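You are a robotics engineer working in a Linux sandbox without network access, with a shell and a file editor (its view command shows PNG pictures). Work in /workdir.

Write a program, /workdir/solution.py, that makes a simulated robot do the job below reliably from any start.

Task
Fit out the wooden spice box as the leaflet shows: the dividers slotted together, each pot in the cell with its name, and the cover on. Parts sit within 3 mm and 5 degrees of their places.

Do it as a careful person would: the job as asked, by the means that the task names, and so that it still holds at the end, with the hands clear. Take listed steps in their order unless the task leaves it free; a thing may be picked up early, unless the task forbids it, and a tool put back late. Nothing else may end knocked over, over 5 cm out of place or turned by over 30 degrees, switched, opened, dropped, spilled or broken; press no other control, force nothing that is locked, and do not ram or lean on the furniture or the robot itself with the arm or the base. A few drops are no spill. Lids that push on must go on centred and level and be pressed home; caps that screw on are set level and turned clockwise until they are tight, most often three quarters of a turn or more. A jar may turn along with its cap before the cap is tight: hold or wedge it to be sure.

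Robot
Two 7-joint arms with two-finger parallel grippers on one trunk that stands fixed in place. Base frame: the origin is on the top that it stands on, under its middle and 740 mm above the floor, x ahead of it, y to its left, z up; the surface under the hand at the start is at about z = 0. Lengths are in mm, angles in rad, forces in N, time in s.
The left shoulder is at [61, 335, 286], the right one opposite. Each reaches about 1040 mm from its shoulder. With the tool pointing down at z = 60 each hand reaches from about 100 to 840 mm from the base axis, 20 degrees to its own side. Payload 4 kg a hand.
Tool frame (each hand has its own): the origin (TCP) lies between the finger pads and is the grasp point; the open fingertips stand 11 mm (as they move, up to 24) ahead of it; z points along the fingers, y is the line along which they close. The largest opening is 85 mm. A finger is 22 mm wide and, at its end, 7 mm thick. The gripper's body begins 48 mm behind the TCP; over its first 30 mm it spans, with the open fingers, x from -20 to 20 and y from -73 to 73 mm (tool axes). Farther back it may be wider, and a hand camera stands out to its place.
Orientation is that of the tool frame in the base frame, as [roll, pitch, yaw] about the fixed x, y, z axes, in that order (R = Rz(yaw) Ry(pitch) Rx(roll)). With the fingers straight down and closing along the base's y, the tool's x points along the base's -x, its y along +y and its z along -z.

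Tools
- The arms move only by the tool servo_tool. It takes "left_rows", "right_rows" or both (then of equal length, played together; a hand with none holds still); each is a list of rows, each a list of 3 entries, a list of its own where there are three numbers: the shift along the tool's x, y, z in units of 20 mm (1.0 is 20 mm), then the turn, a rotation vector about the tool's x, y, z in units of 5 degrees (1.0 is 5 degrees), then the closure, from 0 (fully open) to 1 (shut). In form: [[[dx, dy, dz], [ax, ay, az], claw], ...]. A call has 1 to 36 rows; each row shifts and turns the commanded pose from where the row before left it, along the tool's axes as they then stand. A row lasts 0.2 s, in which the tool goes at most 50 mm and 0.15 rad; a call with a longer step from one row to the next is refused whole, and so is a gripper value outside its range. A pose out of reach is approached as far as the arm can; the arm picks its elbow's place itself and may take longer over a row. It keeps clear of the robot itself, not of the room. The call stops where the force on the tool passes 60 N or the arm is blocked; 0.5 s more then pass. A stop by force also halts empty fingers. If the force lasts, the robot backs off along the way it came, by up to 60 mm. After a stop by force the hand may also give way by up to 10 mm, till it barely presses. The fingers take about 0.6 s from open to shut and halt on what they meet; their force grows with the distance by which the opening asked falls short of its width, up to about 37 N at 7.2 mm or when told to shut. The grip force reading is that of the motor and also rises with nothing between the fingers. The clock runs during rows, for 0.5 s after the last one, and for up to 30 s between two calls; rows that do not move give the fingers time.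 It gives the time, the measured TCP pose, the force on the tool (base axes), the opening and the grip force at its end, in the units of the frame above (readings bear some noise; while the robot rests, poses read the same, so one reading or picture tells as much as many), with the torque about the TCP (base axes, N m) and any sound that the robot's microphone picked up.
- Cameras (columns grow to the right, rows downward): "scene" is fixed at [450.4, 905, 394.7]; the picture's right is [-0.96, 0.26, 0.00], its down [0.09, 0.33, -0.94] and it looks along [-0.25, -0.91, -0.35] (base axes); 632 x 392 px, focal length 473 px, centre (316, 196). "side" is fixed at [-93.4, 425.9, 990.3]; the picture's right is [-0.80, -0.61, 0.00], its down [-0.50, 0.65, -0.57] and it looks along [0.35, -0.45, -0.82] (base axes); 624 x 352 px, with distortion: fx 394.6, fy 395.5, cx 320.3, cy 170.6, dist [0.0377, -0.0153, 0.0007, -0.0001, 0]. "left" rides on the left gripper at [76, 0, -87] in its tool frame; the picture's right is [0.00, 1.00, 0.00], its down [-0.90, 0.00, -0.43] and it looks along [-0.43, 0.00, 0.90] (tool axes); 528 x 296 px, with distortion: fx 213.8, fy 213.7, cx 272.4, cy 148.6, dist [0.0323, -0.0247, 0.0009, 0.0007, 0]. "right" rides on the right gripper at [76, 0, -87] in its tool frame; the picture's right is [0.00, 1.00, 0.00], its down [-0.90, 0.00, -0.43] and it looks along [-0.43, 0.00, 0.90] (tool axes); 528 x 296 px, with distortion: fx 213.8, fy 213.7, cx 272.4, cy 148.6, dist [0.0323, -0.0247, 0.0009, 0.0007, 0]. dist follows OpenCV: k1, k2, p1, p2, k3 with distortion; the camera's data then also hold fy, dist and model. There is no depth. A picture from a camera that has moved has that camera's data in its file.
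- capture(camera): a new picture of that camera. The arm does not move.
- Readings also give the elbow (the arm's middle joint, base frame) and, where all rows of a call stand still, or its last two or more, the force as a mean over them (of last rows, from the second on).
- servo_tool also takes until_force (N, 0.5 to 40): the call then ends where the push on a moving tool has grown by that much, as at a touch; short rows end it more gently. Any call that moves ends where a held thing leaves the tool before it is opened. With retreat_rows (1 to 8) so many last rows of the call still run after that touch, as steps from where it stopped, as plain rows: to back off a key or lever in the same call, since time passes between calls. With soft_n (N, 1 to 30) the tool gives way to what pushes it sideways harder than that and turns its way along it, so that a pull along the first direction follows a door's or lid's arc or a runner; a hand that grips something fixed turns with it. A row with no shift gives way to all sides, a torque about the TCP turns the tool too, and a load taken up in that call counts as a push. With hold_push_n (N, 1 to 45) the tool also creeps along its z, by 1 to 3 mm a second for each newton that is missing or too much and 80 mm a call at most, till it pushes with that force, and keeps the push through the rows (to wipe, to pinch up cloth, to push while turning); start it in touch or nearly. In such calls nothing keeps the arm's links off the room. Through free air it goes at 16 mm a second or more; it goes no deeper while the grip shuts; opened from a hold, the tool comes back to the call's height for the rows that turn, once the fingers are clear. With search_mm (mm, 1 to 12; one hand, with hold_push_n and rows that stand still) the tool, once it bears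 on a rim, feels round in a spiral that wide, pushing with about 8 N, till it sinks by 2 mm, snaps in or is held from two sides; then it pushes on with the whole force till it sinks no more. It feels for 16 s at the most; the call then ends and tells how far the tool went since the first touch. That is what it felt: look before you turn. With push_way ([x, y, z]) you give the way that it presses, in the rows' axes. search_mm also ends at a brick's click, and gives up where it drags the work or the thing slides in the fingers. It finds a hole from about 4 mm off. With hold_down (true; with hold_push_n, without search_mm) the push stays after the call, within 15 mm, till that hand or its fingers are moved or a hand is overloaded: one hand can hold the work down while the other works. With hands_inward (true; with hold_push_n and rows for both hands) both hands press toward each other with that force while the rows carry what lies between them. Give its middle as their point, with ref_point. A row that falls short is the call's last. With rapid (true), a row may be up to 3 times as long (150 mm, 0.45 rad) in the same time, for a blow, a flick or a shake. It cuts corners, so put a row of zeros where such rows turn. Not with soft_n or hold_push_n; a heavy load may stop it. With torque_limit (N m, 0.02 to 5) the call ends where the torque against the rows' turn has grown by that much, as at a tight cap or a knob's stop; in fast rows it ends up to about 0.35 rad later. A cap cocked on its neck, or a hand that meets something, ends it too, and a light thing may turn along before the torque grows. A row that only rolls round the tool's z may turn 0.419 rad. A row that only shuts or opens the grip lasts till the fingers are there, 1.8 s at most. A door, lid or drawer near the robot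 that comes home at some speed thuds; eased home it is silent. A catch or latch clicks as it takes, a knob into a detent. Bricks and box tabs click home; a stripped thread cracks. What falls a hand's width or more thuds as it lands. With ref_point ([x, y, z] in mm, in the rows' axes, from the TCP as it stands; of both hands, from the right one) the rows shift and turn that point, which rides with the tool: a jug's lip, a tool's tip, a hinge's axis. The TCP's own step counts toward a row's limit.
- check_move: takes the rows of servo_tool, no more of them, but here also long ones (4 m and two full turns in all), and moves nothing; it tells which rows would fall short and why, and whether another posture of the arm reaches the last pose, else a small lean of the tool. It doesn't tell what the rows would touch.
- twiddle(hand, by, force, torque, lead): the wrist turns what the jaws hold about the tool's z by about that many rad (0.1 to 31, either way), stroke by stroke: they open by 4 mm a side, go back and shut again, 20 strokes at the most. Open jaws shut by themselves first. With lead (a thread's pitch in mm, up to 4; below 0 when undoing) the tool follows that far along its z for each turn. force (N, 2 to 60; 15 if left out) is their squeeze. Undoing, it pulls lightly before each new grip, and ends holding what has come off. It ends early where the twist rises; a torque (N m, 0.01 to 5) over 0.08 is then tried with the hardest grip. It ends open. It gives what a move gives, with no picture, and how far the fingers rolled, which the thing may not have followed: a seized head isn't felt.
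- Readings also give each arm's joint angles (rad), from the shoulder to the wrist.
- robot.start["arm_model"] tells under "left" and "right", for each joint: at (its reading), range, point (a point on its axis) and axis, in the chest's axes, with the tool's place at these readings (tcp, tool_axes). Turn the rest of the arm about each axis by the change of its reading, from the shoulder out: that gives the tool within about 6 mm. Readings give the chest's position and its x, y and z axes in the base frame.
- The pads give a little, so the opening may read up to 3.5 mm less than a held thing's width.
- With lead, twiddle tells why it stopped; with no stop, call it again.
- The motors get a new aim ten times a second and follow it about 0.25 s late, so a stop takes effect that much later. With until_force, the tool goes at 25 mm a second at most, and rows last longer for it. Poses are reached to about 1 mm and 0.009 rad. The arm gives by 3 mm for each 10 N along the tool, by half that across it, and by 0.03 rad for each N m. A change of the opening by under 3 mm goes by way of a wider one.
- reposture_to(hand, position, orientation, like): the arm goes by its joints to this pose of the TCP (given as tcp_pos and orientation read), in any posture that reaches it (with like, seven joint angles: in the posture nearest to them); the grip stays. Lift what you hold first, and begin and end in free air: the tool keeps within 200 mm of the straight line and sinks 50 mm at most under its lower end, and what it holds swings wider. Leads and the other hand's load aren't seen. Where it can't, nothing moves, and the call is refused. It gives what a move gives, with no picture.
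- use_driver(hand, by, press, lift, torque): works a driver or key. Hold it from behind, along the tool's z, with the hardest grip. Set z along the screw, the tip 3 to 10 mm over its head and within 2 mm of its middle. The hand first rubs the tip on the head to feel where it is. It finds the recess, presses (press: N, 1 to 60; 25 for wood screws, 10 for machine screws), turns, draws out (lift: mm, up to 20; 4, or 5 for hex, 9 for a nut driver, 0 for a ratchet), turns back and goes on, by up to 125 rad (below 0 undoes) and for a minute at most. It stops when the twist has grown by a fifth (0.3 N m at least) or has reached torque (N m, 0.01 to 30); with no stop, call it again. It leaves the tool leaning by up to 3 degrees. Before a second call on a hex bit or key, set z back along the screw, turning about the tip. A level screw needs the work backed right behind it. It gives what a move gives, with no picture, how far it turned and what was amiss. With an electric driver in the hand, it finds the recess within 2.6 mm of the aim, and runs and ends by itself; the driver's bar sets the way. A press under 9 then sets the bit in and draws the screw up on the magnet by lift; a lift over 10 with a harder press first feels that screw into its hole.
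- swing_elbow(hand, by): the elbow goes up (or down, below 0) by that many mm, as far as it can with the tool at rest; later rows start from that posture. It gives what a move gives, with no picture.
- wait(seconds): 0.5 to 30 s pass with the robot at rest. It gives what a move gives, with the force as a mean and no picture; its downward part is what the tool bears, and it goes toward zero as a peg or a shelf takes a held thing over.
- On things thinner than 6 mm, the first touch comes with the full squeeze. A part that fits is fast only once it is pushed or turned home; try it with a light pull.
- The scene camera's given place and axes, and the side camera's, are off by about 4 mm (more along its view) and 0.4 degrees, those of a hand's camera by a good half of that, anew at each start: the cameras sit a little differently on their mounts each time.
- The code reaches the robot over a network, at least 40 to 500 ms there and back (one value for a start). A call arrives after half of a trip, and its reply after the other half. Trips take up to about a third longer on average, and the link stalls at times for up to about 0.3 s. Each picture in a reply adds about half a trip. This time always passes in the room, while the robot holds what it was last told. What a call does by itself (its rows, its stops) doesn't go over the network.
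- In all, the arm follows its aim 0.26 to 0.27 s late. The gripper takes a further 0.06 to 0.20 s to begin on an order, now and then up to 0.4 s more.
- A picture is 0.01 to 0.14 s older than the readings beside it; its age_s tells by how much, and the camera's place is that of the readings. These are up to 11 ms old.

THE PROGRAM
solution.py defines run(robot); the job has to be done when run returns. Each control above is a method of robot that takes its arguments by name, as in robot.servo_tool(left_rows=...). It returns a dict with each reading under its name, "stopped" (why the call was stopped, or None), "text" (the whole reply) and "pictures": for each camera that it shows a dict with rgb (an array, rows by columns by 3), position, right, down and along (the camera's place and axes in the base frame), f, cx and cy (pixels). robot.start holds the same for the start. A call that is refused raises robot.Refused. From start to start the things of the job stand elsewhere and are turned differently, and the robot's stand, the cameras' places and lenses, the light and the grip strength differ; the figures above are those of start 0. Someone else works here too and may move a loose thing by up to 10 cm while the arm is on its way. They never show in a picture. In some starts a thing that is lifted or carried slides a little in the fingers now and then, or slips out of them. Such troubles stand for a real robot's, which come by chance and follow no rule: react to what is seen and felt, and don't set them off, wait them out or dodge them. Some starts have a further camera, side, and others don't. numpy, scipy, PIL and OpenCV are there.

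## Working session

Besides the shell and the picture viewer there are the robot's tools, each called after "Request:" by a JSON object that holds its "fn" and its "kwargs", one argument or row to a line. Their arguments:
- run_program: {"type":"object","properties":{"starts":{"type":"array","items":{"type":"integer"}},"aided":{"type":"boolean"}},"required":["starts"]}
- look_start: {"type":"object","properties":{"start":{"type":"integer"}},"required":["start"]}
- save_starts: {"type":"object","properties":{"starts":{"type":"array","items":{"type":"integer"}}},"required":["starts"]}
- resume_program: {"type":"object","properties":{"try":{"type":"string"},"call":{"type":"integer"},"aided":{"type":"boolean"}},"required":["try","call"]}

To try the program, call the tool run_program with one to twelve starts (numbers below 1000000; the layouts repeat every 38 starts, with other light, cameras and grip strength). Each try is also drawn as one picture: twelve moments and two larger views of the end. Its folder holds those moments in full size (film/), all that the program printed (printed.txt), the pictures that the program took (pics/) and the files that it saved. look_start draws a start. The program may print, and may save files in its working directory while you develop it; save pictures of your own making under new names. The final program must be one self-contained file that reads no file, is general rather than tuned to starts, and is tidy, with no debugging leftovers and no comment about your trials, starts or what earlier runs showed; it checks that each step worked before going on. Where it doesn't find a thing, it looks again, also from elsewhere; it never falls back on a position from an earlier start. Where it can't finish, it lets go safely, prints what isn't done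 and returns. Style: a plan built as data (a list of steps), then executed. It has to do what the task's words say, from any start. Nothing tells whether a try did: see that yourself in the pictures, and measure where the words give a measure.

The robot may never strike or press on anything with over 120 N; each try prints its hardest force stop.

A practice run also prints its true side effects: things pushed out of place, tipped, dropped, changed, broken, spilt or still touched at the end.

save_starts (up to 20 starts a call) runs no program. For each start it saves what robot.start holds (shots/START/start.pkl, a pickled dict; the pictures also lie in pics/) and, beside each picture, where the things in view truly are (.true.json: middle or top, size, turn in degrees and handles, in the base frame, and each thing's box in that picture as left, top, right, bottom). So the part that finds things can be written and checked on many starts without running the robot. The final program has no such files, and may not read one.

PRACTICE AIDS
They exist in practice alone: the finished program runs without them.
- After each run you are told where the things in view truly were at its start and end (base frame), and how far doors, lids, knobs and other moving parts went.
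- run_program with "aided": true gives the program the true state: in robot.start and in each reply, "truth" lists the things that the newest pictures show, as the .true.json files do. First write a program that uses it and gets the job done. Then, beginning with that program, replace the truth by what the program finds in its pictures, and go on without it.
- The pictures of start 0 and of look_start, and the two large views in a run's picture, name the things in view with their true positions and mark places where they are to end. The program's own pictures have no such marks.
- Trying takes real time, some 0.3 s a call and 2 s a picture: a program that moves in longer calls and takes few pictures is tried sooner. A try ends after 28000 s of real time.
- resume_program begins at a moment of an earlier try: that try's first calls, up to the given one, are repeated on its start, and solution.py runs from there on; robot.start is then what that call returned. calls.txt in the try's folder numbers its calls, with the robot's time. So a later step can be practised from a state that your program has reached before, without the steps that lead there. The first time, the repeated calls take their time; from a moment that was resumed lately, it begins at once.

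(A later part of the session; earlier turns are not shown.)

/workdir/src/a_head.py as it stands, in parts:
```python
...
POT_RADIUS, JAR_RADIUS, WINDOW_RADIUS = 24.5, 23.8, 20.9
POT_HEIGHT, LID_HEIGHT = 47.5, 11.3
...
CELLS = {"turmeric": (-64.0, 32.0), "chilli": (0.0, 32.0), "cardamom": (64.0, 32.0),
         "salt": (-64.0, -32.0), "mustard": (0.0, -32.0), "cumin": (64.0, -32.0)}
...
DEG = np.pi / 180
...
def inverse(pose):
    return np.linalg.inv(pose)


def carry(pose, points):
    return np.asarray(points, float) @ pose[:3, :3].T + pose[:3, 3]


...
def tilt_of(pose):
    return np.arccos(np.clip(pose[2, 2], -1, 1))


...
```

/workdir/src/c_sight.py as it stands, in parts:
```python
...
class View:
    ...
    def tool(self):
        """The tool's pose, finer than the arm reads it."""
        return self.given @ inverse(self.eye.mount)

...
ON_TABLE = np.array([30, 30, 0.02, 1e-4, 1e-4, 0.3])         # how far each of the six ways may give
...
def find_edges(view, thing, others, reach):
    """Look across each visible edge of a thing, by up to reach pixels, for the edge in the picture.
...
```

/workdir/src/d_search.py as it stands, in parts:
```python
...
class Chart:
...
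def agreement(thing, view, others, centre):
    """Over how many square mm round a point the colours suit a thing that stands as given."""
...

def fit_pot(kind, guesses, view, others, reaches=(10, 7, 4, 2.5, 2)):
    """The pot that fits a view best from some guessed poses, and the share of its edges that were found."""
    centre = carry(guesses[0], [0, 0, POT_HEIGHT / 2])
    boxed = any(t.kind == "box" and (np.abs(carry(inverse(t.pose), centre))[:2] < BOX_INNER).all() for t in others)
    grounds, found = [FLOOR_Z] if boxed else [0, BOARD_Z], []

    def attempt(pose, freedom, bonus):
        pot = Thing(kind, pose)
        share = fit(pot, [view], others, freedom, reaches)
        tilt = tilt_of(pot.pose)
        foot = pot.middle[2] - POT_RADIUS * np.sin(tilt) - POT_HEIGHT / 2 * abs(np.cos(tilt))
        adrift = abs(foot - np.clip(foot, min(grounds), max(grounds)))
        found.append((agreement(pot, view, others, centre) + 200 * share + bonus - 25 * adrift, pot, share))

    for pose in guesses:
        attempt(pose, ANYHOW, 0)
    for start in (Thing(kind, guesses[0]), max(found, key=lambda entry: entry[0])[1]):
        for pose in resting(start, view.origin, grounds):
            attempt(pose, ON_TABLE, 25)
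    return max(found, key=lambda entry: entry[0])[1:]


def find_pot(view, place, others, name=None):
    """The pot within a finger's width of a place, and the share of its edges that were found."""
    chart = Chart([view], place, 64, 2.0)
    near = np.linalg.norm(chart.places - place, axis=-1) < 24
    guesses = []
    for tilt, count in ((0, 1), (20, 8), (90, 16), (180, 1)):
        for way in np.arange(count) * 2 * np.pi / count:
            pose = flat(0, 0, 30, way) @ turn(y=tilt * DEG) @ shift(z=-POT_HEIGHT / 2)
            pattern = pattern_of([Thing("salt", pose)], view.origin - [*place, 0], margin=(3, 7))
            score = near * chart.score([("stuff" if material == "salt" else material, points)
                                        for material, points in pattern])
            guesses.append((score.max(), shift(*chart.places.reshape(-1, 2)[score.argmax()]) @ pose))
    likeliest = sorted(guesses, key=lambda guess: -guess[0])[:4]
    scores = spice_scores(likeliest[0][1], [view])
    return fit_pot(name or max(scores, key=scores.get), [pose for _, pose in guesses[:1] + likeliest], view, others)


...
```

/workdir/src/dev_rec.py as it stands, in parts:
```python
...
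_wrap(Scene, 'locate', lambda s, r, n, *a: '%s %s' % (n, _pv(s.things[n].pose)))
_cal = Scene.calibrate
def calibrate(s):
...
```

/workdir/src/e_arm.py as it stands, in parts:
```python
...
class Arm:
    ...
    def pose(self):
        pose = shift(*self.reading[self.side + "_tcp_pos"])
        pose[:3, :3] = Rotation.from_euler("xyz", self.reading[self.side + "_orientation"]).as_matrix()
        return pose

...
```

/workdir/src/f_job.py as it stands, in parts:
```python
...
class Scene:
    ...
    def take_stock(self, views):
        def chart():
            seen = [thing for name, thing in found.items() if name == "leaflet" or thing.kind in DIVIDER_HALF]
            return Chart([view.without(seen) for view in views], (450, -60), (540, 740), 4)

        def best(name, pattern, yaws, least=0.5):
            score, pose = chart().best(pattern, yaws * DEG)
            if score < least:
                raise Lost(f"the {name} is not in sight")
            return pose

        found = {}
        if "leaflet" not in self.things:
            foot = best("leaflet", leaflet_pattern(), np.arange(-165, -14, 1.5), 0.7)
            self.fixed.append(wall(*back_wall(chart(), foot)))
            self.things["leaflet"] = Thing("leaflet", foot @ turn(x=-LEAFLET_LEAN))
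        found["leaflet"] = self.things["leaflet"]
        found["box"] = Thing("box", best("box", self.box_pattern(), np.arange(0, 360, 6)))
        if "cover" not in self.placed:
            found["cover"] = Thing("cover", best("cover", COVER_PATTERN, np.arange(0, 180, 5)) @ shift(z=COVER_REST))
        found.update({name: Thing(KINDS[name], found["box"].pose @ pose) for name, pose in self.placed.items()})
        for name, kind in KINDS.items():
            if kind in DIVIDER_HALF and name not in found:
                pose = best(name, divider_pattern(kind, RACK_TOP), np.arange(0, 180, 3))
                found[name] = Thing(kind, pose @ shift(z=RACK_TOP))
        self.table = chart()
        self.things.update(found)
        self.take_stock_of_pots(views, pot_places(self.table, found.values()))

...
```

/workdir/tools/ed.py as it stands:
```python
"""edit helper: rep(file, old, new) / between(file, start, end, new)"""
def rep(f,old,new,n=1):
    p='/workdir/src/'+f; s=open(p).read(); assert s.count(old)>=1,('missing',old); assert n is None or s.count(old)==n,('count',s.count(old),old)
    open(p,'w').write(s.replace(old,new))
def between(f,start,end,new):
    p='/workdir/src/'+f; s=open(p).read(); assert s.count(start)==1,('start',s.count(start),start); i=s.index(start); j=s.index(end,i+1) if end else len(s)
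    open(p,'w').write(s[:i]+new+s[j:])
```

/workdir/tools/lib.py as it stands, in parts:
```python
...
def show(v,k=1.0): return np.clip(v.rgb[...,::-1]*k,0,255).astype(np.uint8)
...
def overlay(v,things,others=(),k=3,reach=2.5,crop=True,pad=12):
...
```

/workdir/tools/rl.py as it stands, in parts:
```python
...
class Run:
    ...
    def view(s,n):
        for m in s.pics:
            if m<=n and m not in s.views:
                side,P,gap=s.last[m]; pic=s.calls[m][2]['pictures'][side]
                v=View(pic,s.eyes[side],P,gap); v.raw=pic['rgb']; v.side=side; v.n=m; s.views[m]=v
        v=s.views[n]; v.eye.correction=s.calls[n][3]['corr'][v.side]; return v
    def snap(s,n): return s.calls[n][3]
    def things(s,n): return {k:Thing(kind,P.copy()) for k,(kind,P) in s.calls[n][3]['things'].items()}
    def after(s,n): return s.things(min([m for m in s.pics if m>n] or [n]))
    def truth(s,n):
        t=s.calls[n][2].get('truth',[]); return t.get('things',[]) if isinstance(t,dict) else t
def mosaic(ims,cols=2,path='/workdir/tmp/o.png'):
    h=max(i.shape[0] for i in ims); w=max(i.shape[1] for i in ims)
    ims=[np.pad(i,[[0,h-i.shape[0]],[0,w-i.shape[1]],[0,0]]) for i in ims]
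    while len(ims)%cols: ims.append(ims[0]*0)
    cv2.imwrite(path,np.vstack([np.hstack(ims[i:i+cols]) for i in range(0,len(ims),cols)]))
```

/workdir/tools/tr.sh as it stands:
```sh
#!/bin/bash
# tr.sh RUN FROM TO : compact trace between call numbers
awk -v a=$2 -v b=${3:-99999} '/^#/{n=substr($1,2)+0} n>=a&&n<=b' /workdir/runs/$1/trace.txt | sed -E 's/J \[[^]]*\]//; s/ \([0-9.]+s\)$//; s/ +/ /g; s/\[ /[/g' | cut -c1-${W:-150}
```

View /workdir/tmp/o.png

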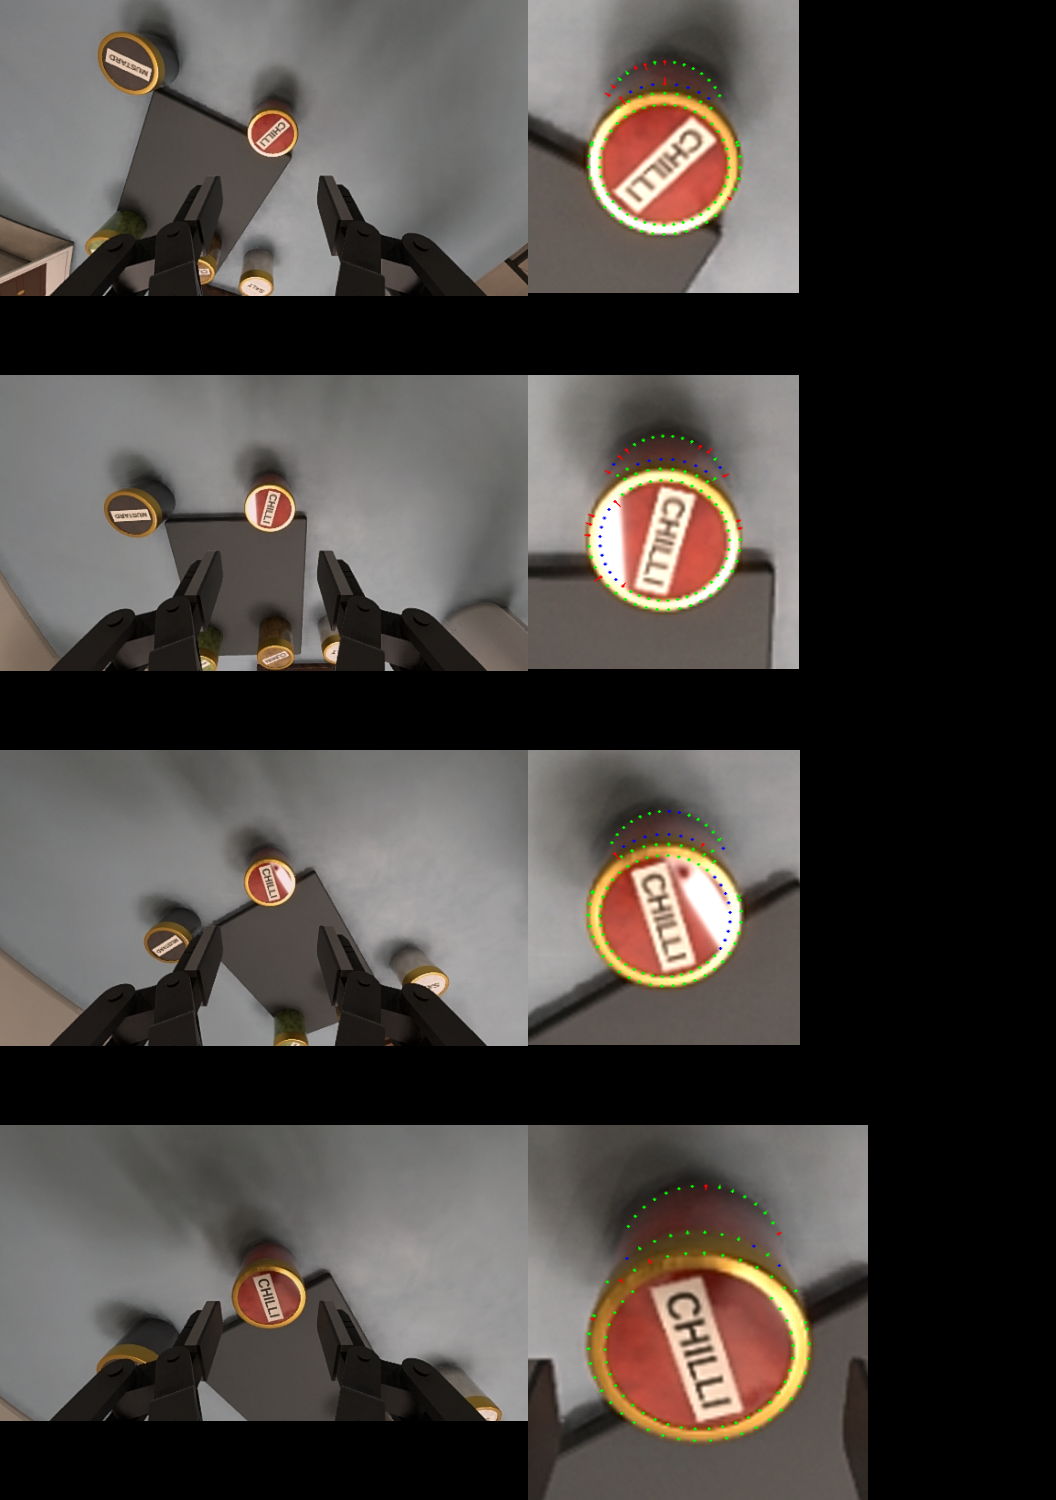

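```bash
cd /workdir/tools; cat g7.py; cat > p1.py <<'E'
from rl import *
import re
# collect hypotheses (agreement, share, bonus, adrift, error) for pot views with known truth
src=open('/workdir/src/d_search.py').read()
code=src[src.index('def fit_pot'):src.index('def find_pot')].replace("found.append((agreement(pot, view, others, centre) + 200 * share + bonus - 25 * adrift, pot, share))","a=agreement(pot, view, others, centre); LOG.append((a,share,bonus,adrift,pot.pose.copy())); found.append((a + 200 * share + bonus - 25 * adrift, pot, share))")
exec(code,globals()); import lib; lib.fit_pot=fit_pot
out=[]
def score(tag,t):
    c=np.array(t['centre']); out.append((tag,[(a,s,b,d,np.linalg.norm(carry(P,[0,0,24])-c),abs(tilt_of(P)/DEG-t['tilt'])) for a,s,b,d,P in LOG]))
for name in sys.argv[1:]:
    R=Run(name); T0={t['name'][:-4]:t for t in R.start['truth'] if t['name'].endswith(' pot')} if not isinstance(R.start['truth'],dict) else {t['name'][:-4]:t for t in R.start['truth']['things'] if t['name'].endswith(' pot')}
    for n in R.pics:
        sn=R.snap(n); who=sn['who']
        if sn['held'] or not (who[-1]=='pick_up' or 'take_stock_of_pots' in who) or 'calibrate' in who: continue
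        v=R.view(n); T=R.things(n)
        if not v.eye.correction[:3,3].any(): continue
        cur={t['name'][:-4]:t for t in R.truth(n) if t['name'].endswith(' pot')}
        if not cur: continue
        k=min(cur,key=lambda k:np.linalg.norm(carry(inverse(v.tool),cur[k]['centre'])[:2]+[10,0])); t=cur[k]
        if np.linalg.norm(carry(inverse(v.tool),t['centre'])[:2])>60: continue
        others=[x for q,x in T.items() if q!=k]
        if who[-1]=='pick_up': LOG=[]; fit_pot(k,[T[k].pose],v,others,(7,4,2.5,2)); score((name,n,k,'track'),t)
        else: LOG=[]; find_pot(v,np.array(t['centre'][:2])+[3,-2],[x for q,x in T.items() if q not in CELLS]); score((name,n,k,'find'),t)
pickle.dump(out,open('/workdir/tmp/hyp.pkl','wb'))
for w in (200,400,700,1000,2000):
  for bo in (1,2,4):
    bad=[]
    for tag,H in out:
        h=max(H,key=lambda h:h[0]+w*h[1]+bo*h[2]-25*h[3])
        if h[4]>3 or h[5]>5: bad.append((tag[1],tag[2][:4],round(h[4]),round(h[5])))
    print(w,bo,len(out),len(bad),bad)
E
python3 -W ignore p1.py 012_start2 012_start4
```

```text
from lib import *
import time
rng=np.random.default_rng(0); N=0; ims=[]; E=[]
for s in STARTS:
    vs,T,th=cached(s); o=[]
    for n in CELLS:
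        t=[x for x in th if x.kind==n][0]; c0=np.array(t.t['centre']); V=[]
        for v in vs:
            d=v.origin-c0; ob=np.degrees(np.arctan2(np.hypot(*d[:2]),d[2]))
            if v.side=='right' and 18<ob<45 and np.linalg.norm(d)<320 and v.sample(v.free,c0+grid([-30,30],[-30,30],[-20,25]))[1].all(): V.append((v,ob))
        for v,ob in V[:2]:
            N+=1; t0=time.time(); p,q=find_pot(v,c0[:2]+rng.normal(0,7,2),[x for x in th if x.kind in('box','cover')])
            c=p.middle-c0; tl=tilt_of(p.pose)/DEG; E.append(np.r_[c,tl-t.t['tilt'],q])
            sc=spice_scores(p.pose,[v]); s2=spice_scores(p.pose,[v,vs[0],vs[3]]); 
            bad=p.kind!=n or np.abs(c).max()>3 or abs(tl-t.t['tilt'])>4 or q<.5
            if bad or sc[n]<2*sorted(sc.values())[-2]: print(s,n,p.kind,'ob %d q %.2f'%(ob,q),c,'tilt %.0f/%d'%(tl,t.t['tilt']),'BAD'*int(bad),np.array(list(sc.values())),np.array(list(s2.values())))
            if bad: ims.append(overlay(v,[p],k=4,pad=15))
print(N,time.time()-t0,np.median(np.abs(E),0),np.percentile(np.array(E)[:,4],[0,5,20])); sheet(ims[:20],5,.8)
200 1 82 9 [(141, 'chil', 12, 0), (165, 'chil', 12, 0), (112, 'turm', 4, 6), (146, 'chil', 4, 0), (148, 'chil', 4, 0), (150, 'chil', 4, 0), (183, 'card', 3, 0), (185, 'card', 3, 0), (187, 'card', 3, 0)]
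200 2 82 8 [(141, 'chil', 12, 0), (165, 'chil', 12, 0), (146, 'chil', 4, 0), (148, 'chil', 4, 0), (150, 'chil', 4, 0), (183, 'card', 3, 0), (185, 'card', 3, 0), (187, 'card', 3, 0)]
200 4 82 8 [(141, 'chil', 12, 0), (165, 'chil', 12, 0), (146, 'chil', 4, 0), (148, 'chil', 4, 0), (150, 'chil', 4, 0), (183, 'card', 3, 0), (185, 'card', 3, 0), (187, 'card', 3, 0)]
400 1 82 6 [(146, 'chil', 4, 1), (148, 'chil', 4, 1), (150, 'chil', 4, 0), (183, 'card', 3, 0), (185, 'card', 3, 0), (187, 'card', 3, 0)]
400 2 82 6 [(146, 'chil', 4, 0), (148, 'chil', 4, 1), (150, 'chil', 4, 0), (183, 'card', 3, 0), (185, 'card', 3, 0), (187, 'card', 3, 0)]
400 4 82 6 [(146, 'chil', 4, 0), (148, 'chil', 4, 0), (150, 'chil', 4, 0), (183, 'card', 3, 0), (185, 'card', 3, 0), (187, 'card', 3, 0)]
700 1 82 6 [(146, 'chil', 4, 1), (148, 'chil', 4, 1), (150, 'chil', 4, 2), (183, 'card', 3, 0), (185, 'card', 3, 0), (187, 'card', 3, 0)]
700 2 82 6 [(146, 'chil', 4, 1), (148, 'chil', 4, 1), (150, 'chil', 4, 2), (183, 'card', 3, 0), (185, 'card', 3, 0), (187, 'card', 3, 0)]
700 4 82 6 [(146, 'chil', 4, 1), (148, 'chil', 4, 1), (150, 'chil', 4, 0), (183, 'card', 3, 0), (185, 'card', 3, 0), (187, 'card', 3, 0)]
1000 1 82 6 [(146, 'chil', 4, 1), (148, 'chil', 4, 1), (150, 'chil', 4, 2), (183, 'card', 3, 0), (185, 'card', 3, 0), (187, 'card', 5, 4)]
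1000 2 82 6 [(146, 'chil', 4, 1), (148, 'chil', 4, 1), (150, 'chil', 4, 2), (183, 'card', 3, 0), (185, 'card', 3, 0), (187, 'card', 5, 4)]
1000 4 82 6 [(146, 'chil', 4, 1), (148, 'chil', 4, 1), (150, 'chil', 4, 2), (183, 'card', 3, 0), (185, 'card', 3, 0), (187, 'card', 3, 0)]
2000 1 82 11 [(131, 'chil', 12, 0), (133, 'chil', 4, 3), (135, 'chil', 2, 6), (146, 'chil', 4, 1), (148, 'chil', 4, 1), (150, 'chil', 4, 2), (183, 'card', 3, 0), (185, 'card', 3, 0), (187, 'card', 5, 4), (198, 'card', 5, 1), (297, 'must', 3, 0)]
2000 2 82 10 [(131, 'chil', 12, 0), (133, 'chil', 4, 3), (135, 'chil', 2, 6), (146, 'chil', 4, 1), (148, 'chil', 4, 1), (150, 'chil', 4, 2), (183, 'card', 3, 0), (185, 'card', 3, 0), (187, 'card', 5, 4), (297, 'must', 3, 0)]
2000 4 82 7 [(131, 'chil', 12, 0), (146, 'chil', 4, 1), (148, 'chil', 4, 1), (150, 'chil', 4, 2), (183, 'card', 3, 0), (185, 'card', 3, 0), (187, 'card', 5, 4)]
```

```bash
cd /workdir/tools; python3 - <<'E'
from ed import *
rep('d_search.py','+ 200 * share + bonus','+ 500 * share + bonus'); rep('d_search.py','attempt(pose, ON_TABLE, 25)','attempt(pose, ON_TABLE, 70)')
E
./tr.sh 012_start4 130 162 | grep -v "^#.*go>go" | cut -c1-110; python3 -W ignore - <<'E'
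from rl import *
R=Run('012_start4'); ims=[]
for n,k in ((133,'chilli'),(146,'chilli'),(150,'chilli'),(187,'cardamom')):
    v=R.view(n); T=R.after(n); t=T[k]; o=[x for q,x in T.items() if q!=k]
    tt=[x for x in R.truth(n) if x['name']==k+' pot'][0]; print(n,tt['centre'],tt['tilt'],tt['yaw'],t.middle,t.pose[:3,2])
    ims.append(show(v)); ims.append(overlay(v,[t],o,k=3,pad=20))
mosaic(ims,4)
E
```

```text
#131 263s PIC right carry_out>put>pick_up
 refine chilli 0.53 [618.3 -474.7 24.5 42.2 90. ]
 locate chilli [618.3 -474.7 24.5 41.3 90. ]
 plan chilli right tool [599.6 -489.4 38.9] lean 0
#132 268s put>pick_up>slide r[5] [599.7 -488. 66.5] F [-0.1 0.2 0.1] gap 58.4 
#133 268s PIC right carry_out>put>pick_up
 refine chilli 0.58 [617.2 -474.4 24.5 -141.1 90. ]
#134 271s carry_out>put>pick_up r[8] [599.4 -491.1 39.1] F [0.2 -0.1 -0.2] gap 58.4 
#135 271s PIC right carry_out>put>pick_up
 refine chilli 0.50 [617.1 -474.7 24.5 -140.9 90. ]
#136 273s put>pick_up>set_opening r[1] [599.6 -491.1 39.6] F [0.4 0.1 0.4] gap 49.4 
#137 275s put>pick_up>step r[5] [599.8 -490.6 69.9] F [0.5 0.4 -0.1] gap 49.4 
#139 279s PIC right carry_out>put>set_aside
 check_hold grip [23.5 -0.1 19.8 -0.4 89.9 -0.2]
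#140 281s put>set_aside>slide r[3] [605.7 -608.3 115.3] F [-0.2 -0.4 -0.6] gap 49.4 
#141 284s put>set_aside>step r[12] [606.1 -608. 58.8] F [0.5 0.3 -0.3] gap 49.4 
#142 288s put>set_aside>step r[16] [606.8 -607.6 44.1] F [0.1 0.1 0.4] gap 49.4 STOP stopped in row 14 (right 
#143 289s set_aside>let_go>set_opening r[1] [606.5 -608.4 44. ] F [0.5 0.6 0.4] gap 58.4 
#144 291s put>set_aside>let_go r[5] [606.3 -608.5 107. ] F [1.1 -0.3 -0.3] gap 58.4 
 plan chilli right tool [588.1 -596.6 34.4] lean 45
 calibrate [-0.8 1.2 -0.7 -0.3 -0.1 -0.4]
#146 294s PIC right carry_out>put>pick_up
 refine chilli 0.65 [625.1 -618.4 24.5 150. 90. ]
 locate chilli [625.1 -618.4 24.5 150. 90. ]
 plan chilli right tool [585.9 -595.8 34.7] lean 45
#147 297s put>pick_up>slide r[5] [569.5 -586.3 54.1] F [0.2 -0.2 0. ] gap 58.4 
#148 297s PIC right carry_out>put>pick_up
 refine chilli 0.57 [625.4 -618.2 24.5 150.1 90. ]
#149 300s carry_out>put>pick_up r[9] [589. -596.4 34.6] F [-0.2 0.5 -0.1] gap 58.4 
#150 300s PIC right carry_out>put>pick_up
 refine chilli 0.54 [625.4 -618.4 24.5 150.1 90. ]
#151 302s put>pick_up>set_opening r[1] [588.9 -596.5 35. ] F [0. 0.7 -0.8] gap 49.5 
#152 304s put>pick_up>step r[5] [588.4 -597.4 64.4] F [-0.7 0.3 -0.5] gap 49.5 
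#154 309s PIC right carry_out>put>set_aside
 check_hold grip [23.3 0.5 40.1 0. 42.9 0.2]
#155 310s put>set_aside>slide r[3] [395.4 -520.3 116.5] F [-0.5 1.4 -1.1] gap 49.5 
#156 314s put>set_aside>step r[12] [396.7 -519. 61.6] F [-0.3 0.2 -1.3] gap 49.5 
#157 317s put>set_aside>step r[16] [396.3 -518.7 48.2] F [-0.5 0.4 0.1] gap 49.5 STOP stopped in row 13 (right
#158 318s set_aside>let_go>set_opening r[1] [396.4 -518.7 48.2] F [0.1 0.8 -0.1] gap 58.4 
#159 320s put>set_aside>let_go r[5] [407.1 -535.2 103.8] F [1.6 -0.8 0.5] gap 58.4 
 plan chilli right tool [390.7 -510.1 57.1] lean 0
 calibrate [-0.8 1.2 -0.7 -0.3 -0.1 -0.4]
#161 323s PIC right carry_out>put>pick_up
 refine chilli 0.77 [391. -510. -0. 119.9 0. ]
 locate chilli [391. -510. -0. 92.9 0. ]
 plan chilli right tool [391. -510. 54.2] lean 0
#162 326s put>pick_up>slide r[5] [390.6 -510.6 82. ] F [-0.1 0.2 0.1] gap 58.4 
133 [600.0, -489.0, 25.0] 90 129.0 [ 598.83 -489.59   24.5 ] [-0.77 -0.64  0.  ]
146 [608.0, -608.0, 25.0] 90 60.0 [ 604.53 -606.52   24.5 ] [-0.87  0.5   0.  ]
150 [608.0, -608.0, 25.0] 90 60.0 [ 604.77 -606.58   24.5 ] [-0.87  0.49  0.  ]
187 [627.0, -246.0, 25.0] 90 -135.0 [ 624.7  -244.37   24.5 ] [-0.71  0.71  0.  ]
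```

View /workdir/tmp/o.png

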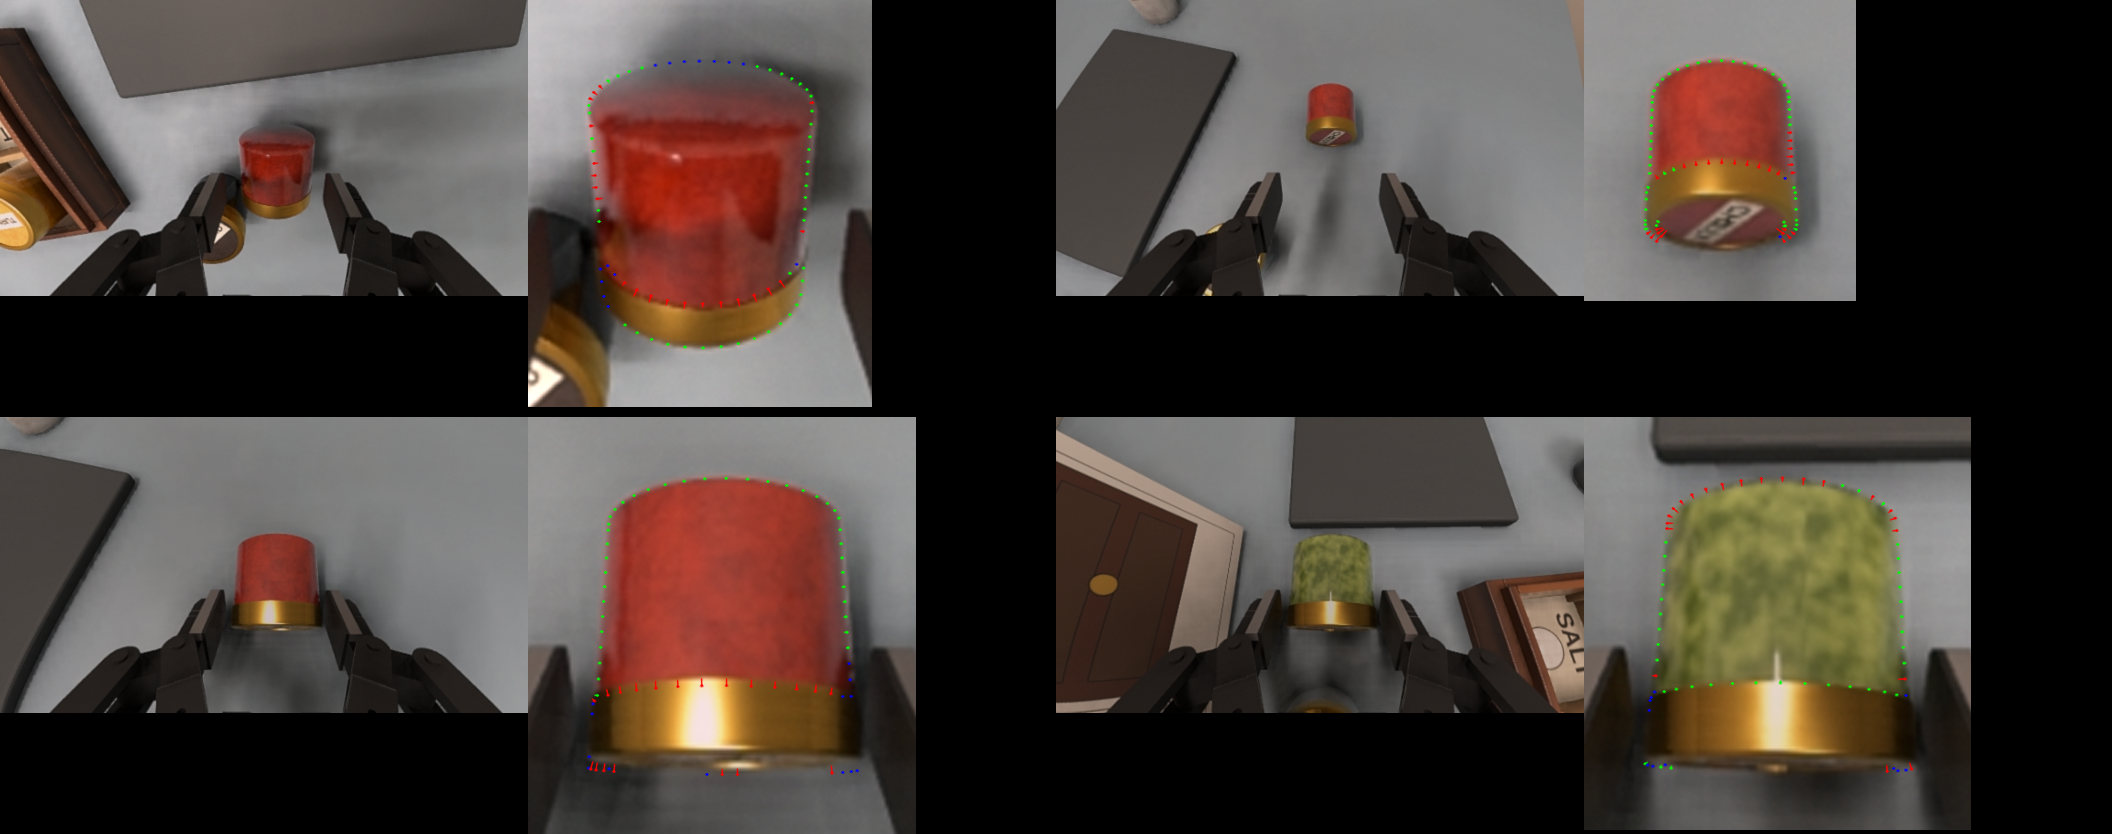

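```bash
cd /workdir/tools; cat > p2.py <<'E'
from rl import *
rows={}; ims=[]
for name in sys.argv[1:]:
    R=Run(name); g0=None; ph=None
    for n in R.pics:
        sn=R.snap(n); h=sn['held']
        if h!=ph: g0=sn['grip']; ph=h
        if h not in CELLS or sn['who'][-1] not in('set_in','line_up'): continue
        v=R.view(n); T=R.things(n); t=T[h]; g=g0.copy(); g[1,3]=0; t.pose=v.tool@g; o=[x for q,x in T.items() if q!=h]
        if abs(g[2,2])<.97: continue
        P,A,m,w=find_edges(v,t,o,4); L=carry(inverse(t.pose),P); r=np.hypot(L[:,0],L[:,1]); Al=A@t.pose[:3,:3]
        line=[]
        for key,sel in (('win',abs(r-WINDOW_RADIUS)<.1),('top',(abs(r-POT_RADIUS)<.1)&(L[:,2]>47)),('lidb',(abs(L[:,2]-POT_HEIGHT+LID_HEIGHT)<.1)),('bot',L[:,2]<.1)):
            s=sel&(w>.06)
            if s.sum()<4: line.append('%s  --      '%key); continue
            rad=(Al[s,:2]*L[s,:2]).sum(1)/r[s]
            line.append('%s %5.2f(%2d)'%(key,np.median(m[s]*np.sign(rad)/np.linalg.norm(Al[s],axis=1)),s.sum()))
        print(name,n,h[:4],sn['who'][-1][:4],' '.join(line))
        if sn['who'][-1]=='line_up' and len(ims)<40 and (not ims or last!=h): ims.append(overlay(v,[t],o,k=3,reach=4,pad=15)); last=h
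mosaic(ims,4)
E
python3 -W ignore p2.py 012_start2 012_start4
```

```text
012_start2 128 turm set_ win -0.19(17) top  0.02(24) lidb -0.03(14) bot -0.27(12)
012_start2 131 turm line win -0.18(17) top -0.10(24) lidb -0.16( 9) bot  --      
012_start2 133 turm line win -0.20(17) top -0.23(23) lidb -0.13( 9) bot  --      
012_start2 198 chil set_ win -0.16(18) top -0.18(24) lidb  0.66( 9) bot  0.34(12)
012_start2 201 chil line win -0.17(18) top -0.13(24) lidb  0.80( 7) bot  --      
012_start2 203 chil line win -0.17(18) top  0.25(21) lidb  0.79( 8) bot  --      
012_start2 205 chil line win -0.19(18) top  0.15(22) lidb  0.79( 8) bot  --      
012_start2 221 card set_ win -0.35(18) top -0.02(20) lidb  0.39(10) bot  0.08(10)
012_start2 224 card line win -0.78(19) top -0.07(25) lidb  0.40(10) bot  --      
012_start2 226 card line win  0.09(18) top -0.07(24) lidb  0.40(10) bot  --      
012_start2 242 salt set_ win -0.47(17) top -0.47(24) lidb -0.09(12) bot -0.43(16)
012_start2 245 salt line win -0.46(17) top -0.40(22) lidb -0.12(11) bot  --      
012_start2 247 salt line win -0.46(17) top -0.40(23) lidb -0.13(10) bot  --      
012_start2 264 must set_ win -0.10(17) top -0.13(20) lidb  0.71( 9) bot  0.40(10)
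012_start2 267 must line win -0.08(17) top -0.15(19) lidb  0.85( 5) bot -1.18( 8)
012_start2 269 must line win -0.13(17) top -0.21(18) lidb  0.78( 7) bot -1.18(11)
012_start2 271 must line win -0.15(17) top -0.25(18) lidb  0.81( 5) bot -1.23(12)
012_start2 287 cumi set_ win -0.12(16) top -0.22(22) lidb  0.15( 8) bot  0.10(12)
012_start2 290 cumi line win -0.14(17) top -0.65(21) lidb  0.10( 7) bot  0.05( 7)
012_start4 169 chil set_ win  0.02(17) top  0.03(21) lidb  0.39( 7) bot  0.14(12)
012_start4 172 chil line win  0.02(17) top -0.05(18) lidb  0.40(10) bot -1.49( 5)
012_start4 174 chil line win  0.02(17) top -0.05(18) lidb  0.39( 9) bot  --      
012_start4 206 card set_ win -0.36(17) top  0.02(24) lidb  0.67( 7) bot  0.01(12)
012_start4 209 card line win -0.48(16) top -0.06(23) lidb  0.57( 7) bot -1.74( 4)
012_start4 211 card line win -0.11(16) top -0.06(22) lidb  0.54( 7) bot  --      
012_start4 243 salt set_ win  --       top  0.69( 5) lidb -0.29(11) bot  1.39(12)
012_start4 246 salt line win  --       top  1.14( 9) lidb -0.33(11) bot -1.10(14)
012_start4 248 salt line win  --       top  1.15(10) lidb -0.36(11) bot -0.94(11)
012_start4 250 salt line win  --       top  1.30( 8) lidb -0.32(11) bot -0.96(13)
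012_start4 268 must set_ win -0.01(16) top -0.11(24) lidb  0.60( 9) bot  0.24( 7)
012_start4 271 must line win -0.01(17) top  0.22(22) lidb  0.67( 5) bot -1.40(10)
012_start4 273 must line win  0.01(16) top  0.24(21) lidb  0.56( 5) bot -1.17(10)
012_start4 275 must line win -0.02(16) top  0.26(21) lidb  0.59( 6) bot  0.79( 7)
012_start4 277 must line win -0.02(16) top  0.17(21) lidb  0.58( 6) bot  0.45( 7)
012_start4 282 must line win -0.04(16) top  0.19(20) lidb  0.62( 6) bot  0.58( 7)
012_start4 287 must line win -0.01(16) top  0.04(22) lidb  0.60( 7) bot  0.49( 7)
012_start4 305 must set_ win -0.14(16) top -0.21(20) lidb  0.31( 9) bot -0.59(10)
012_start4 308 must line win -0.14(16) top -0.55(17) lidb  0.30( 6) bot -1.46( 4)
012_start4 310 must line win -0.14(16) top -0.19(18) lidb  0.28( 9) bot -1.82( 4)
012_start4 312 must line win -0.13(16) top -0.33(18) lidb  0.26( 8) bot -2.53( 4)
012_start4 328 cumi set_ win  0.06(16) top  0.09(21) lidb  0.61(12) bot  0.55(12)
012_start4 331 cumi line win  0.03(16) top  0.16(23) lidb -1.92( 4) bot -0.21( 6)
012_start4 333 cumi line win  0.02(16) top  0.32(19) lidb -1.76( 5) bot -0.33( 9)
012_start4 352 cumi set_ win  0.01(17) top -0.04(18) lidb  0.47(10) bot  0.27(14)
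012_start4 355 cumi line win  0.02(17) top -0.32(17) lidb  0.57(10) bot -1.25(12)
```

View /workdir/tmp/o.png

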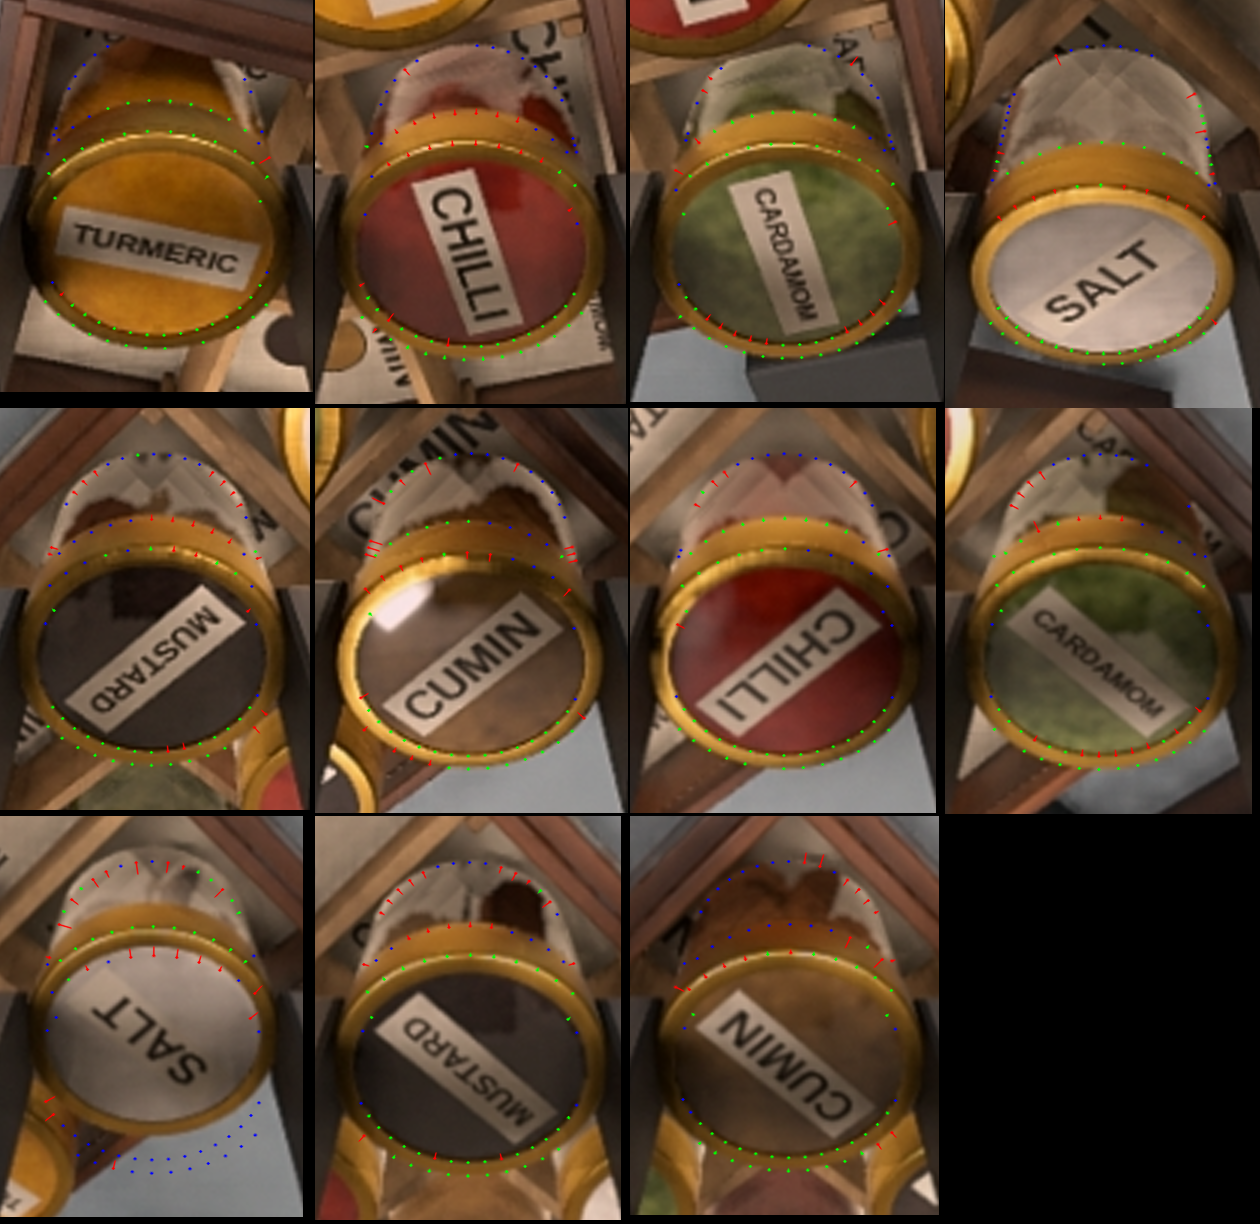

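```bash
cd /workdir/tools; ./tr.sh 012_start4 232 256 | grep -v "refine box" | cut -c1-120; python3 -W ignore - <<'E'
from rl import *
R=Run('012_start4')
for n in (239,243,246,250):
  if n in R.pics:
    v=R.view(n); tt=[x for x in R.truth(n) if x['name']=='salt pot'][0]; print(n,carry(inverse(v.tool),tt['centre']),tt['tilt'])
E
```

```text
#232 456s set_aside>let_go>set_opening r[1] [597.3 -607.2 50.5] F [0.3 -0.2 0.4] gap 57.6 
#233 457s put>set_aside>let_go r[5] [582.9 -606.5 109.9] F [-0.4 0.4 -0.1] gap 57.6 
 plan salt right tool [606.9 -607.4 55.4] lean 0
 calibrate [-0.8 1.2 -0.7 -0.3 -0.1 -0.4]
#234 461s pick_up>go>go r[13] [607.6 -608. 154.2] F [-1.2 0.7 -1. ] gap 57.6 
#235 461s PIC right carry_out>put>pick_up
 refine salt 0.68 [606.9 -607. -0. -29.9 0. ]
 locate salt [606.9 -607. -0. -31.4 0. ]
 plan salt right tool [606.9 -607. 54.2] lean 0
#236 464s put>pick_up>slide r[5] [606.7 -607. 80.9] F [-0.1 0. -0.1] gap 57.6 
#237 464s PIC right carry_out>put>pick_up
 refine salt 0.76 [607.1 -607.1 -0. -31.4 0. ]
#238 467s carry_out>put>pick_up r[8] [607.8 -607.3 55.4] F [0. -0.2 -0.5] gap 57.6 
#239 467s PIC right carry_out>put>pick_up
 refine salt 0.76 [606.4 -606.8 0. -31.4 0. ]
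#240 469s put>pick_up>set_opening r[1] [608. -607.3 55.9] F [0.4 0.2 0.6] gap 49.6 
#241 471s put>pick_up>step r[5] [607.3 -606.7 84.8] F [0.1 -0.3 -0.9] gap 49.6 
#242 478s set_in>go>go r[31] [510.5 -313.9 156.5] F [-0.5 0.3 -0.3] gap 49.3 
#243 478s PIC right carry_out>put>set_in
 check_hold grip [0.1 0. 64.2 0.4 -0.1 135.1]
 locate box [441.7 -299.8 0. 141.1 0. ]
#244 482s put>set_in>slide r[4] [511.9 -315.1 127.9] F [0.4 -0.6 -1.3] gap 49.3 
#245 485s carry_out>put>set_in r[11] [510.2 -315.9 82.3] F [-0.1 0.1 -1.8] gap 49.3 
#246 485s PIC right put>set_in>line_up
 check_hold grip [-0. -0.1 64.4 0.4 -0.1 135.1]
#247 487s set_in>line_up>step r[2] [512.8 -315.1 80. ] F [-0.9 0.3 -1.2] gap 49.3 
#248 487s PIC right put>set_in>line_up
 check_hold grip [-0.1 -0.1 64.5 0.3 -0.1 135.1]
#249 489s set_in>line_up>step r[2] [512.6 -315.3 82.1] F [0.3 0. -0.2] gap 49.3 
#250 489s PIC right put>set_in>line_up
 check_hold grip [-0. -0.1 64.5 0.3 -0.1 135.1]
 line_up height 8.4 err [-0. -0.4 8.4 0.2 0.3 -0. ]
#251 491s set_in>lower>step r[3] [512.5 -315.3 81.9] F [0.5 -0.1 -0.8] gap 49.3 
#252 493s set_in>lower>step r[3] [512.3 -315.4 75.9] F [-0.4 -0.4 -1. ] gap 49.3 
#253 494s set_in>lower>step r[8] [511.8 -315.8 73.6] F [0.4 0. 0.1] gap 49.3 STOP stopped in row 6 (right hand): the for
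 lower True
#254 496s set_in>let_go>set_opening r[1] [511.7 -315.8 73.5] F [-0.4 -0.3 -0.1] gap 58.2 
#255 497s put>set_in>let_go r[5] [511.3 -315. 135.9] F [-0.8 -0.2 1. ] gap 58.2 
#256 497s PIC right carry_out>put>sits
 locate box [441.7 -300. 0. 141.1 0. ]
 refine salt 0.84 [511.6 -316.1 8.5 141.1 0. ]
 sits salt True [-0.5 0.5 -0. 0. -0. 0. ]
 plan mustard right tool [535.9 -479.4 54.2] lean 0
 calibrate [-0.8 1.2 -0.7 -0.3 -0.1 -0.4]
239 [-0.53  0.08 31.07] 0
243 [-1.08  0.15 41.27] 0
246 [-0.78  0.43 41.41] 1
250 [-1.42  0.79 41.41] 1
```

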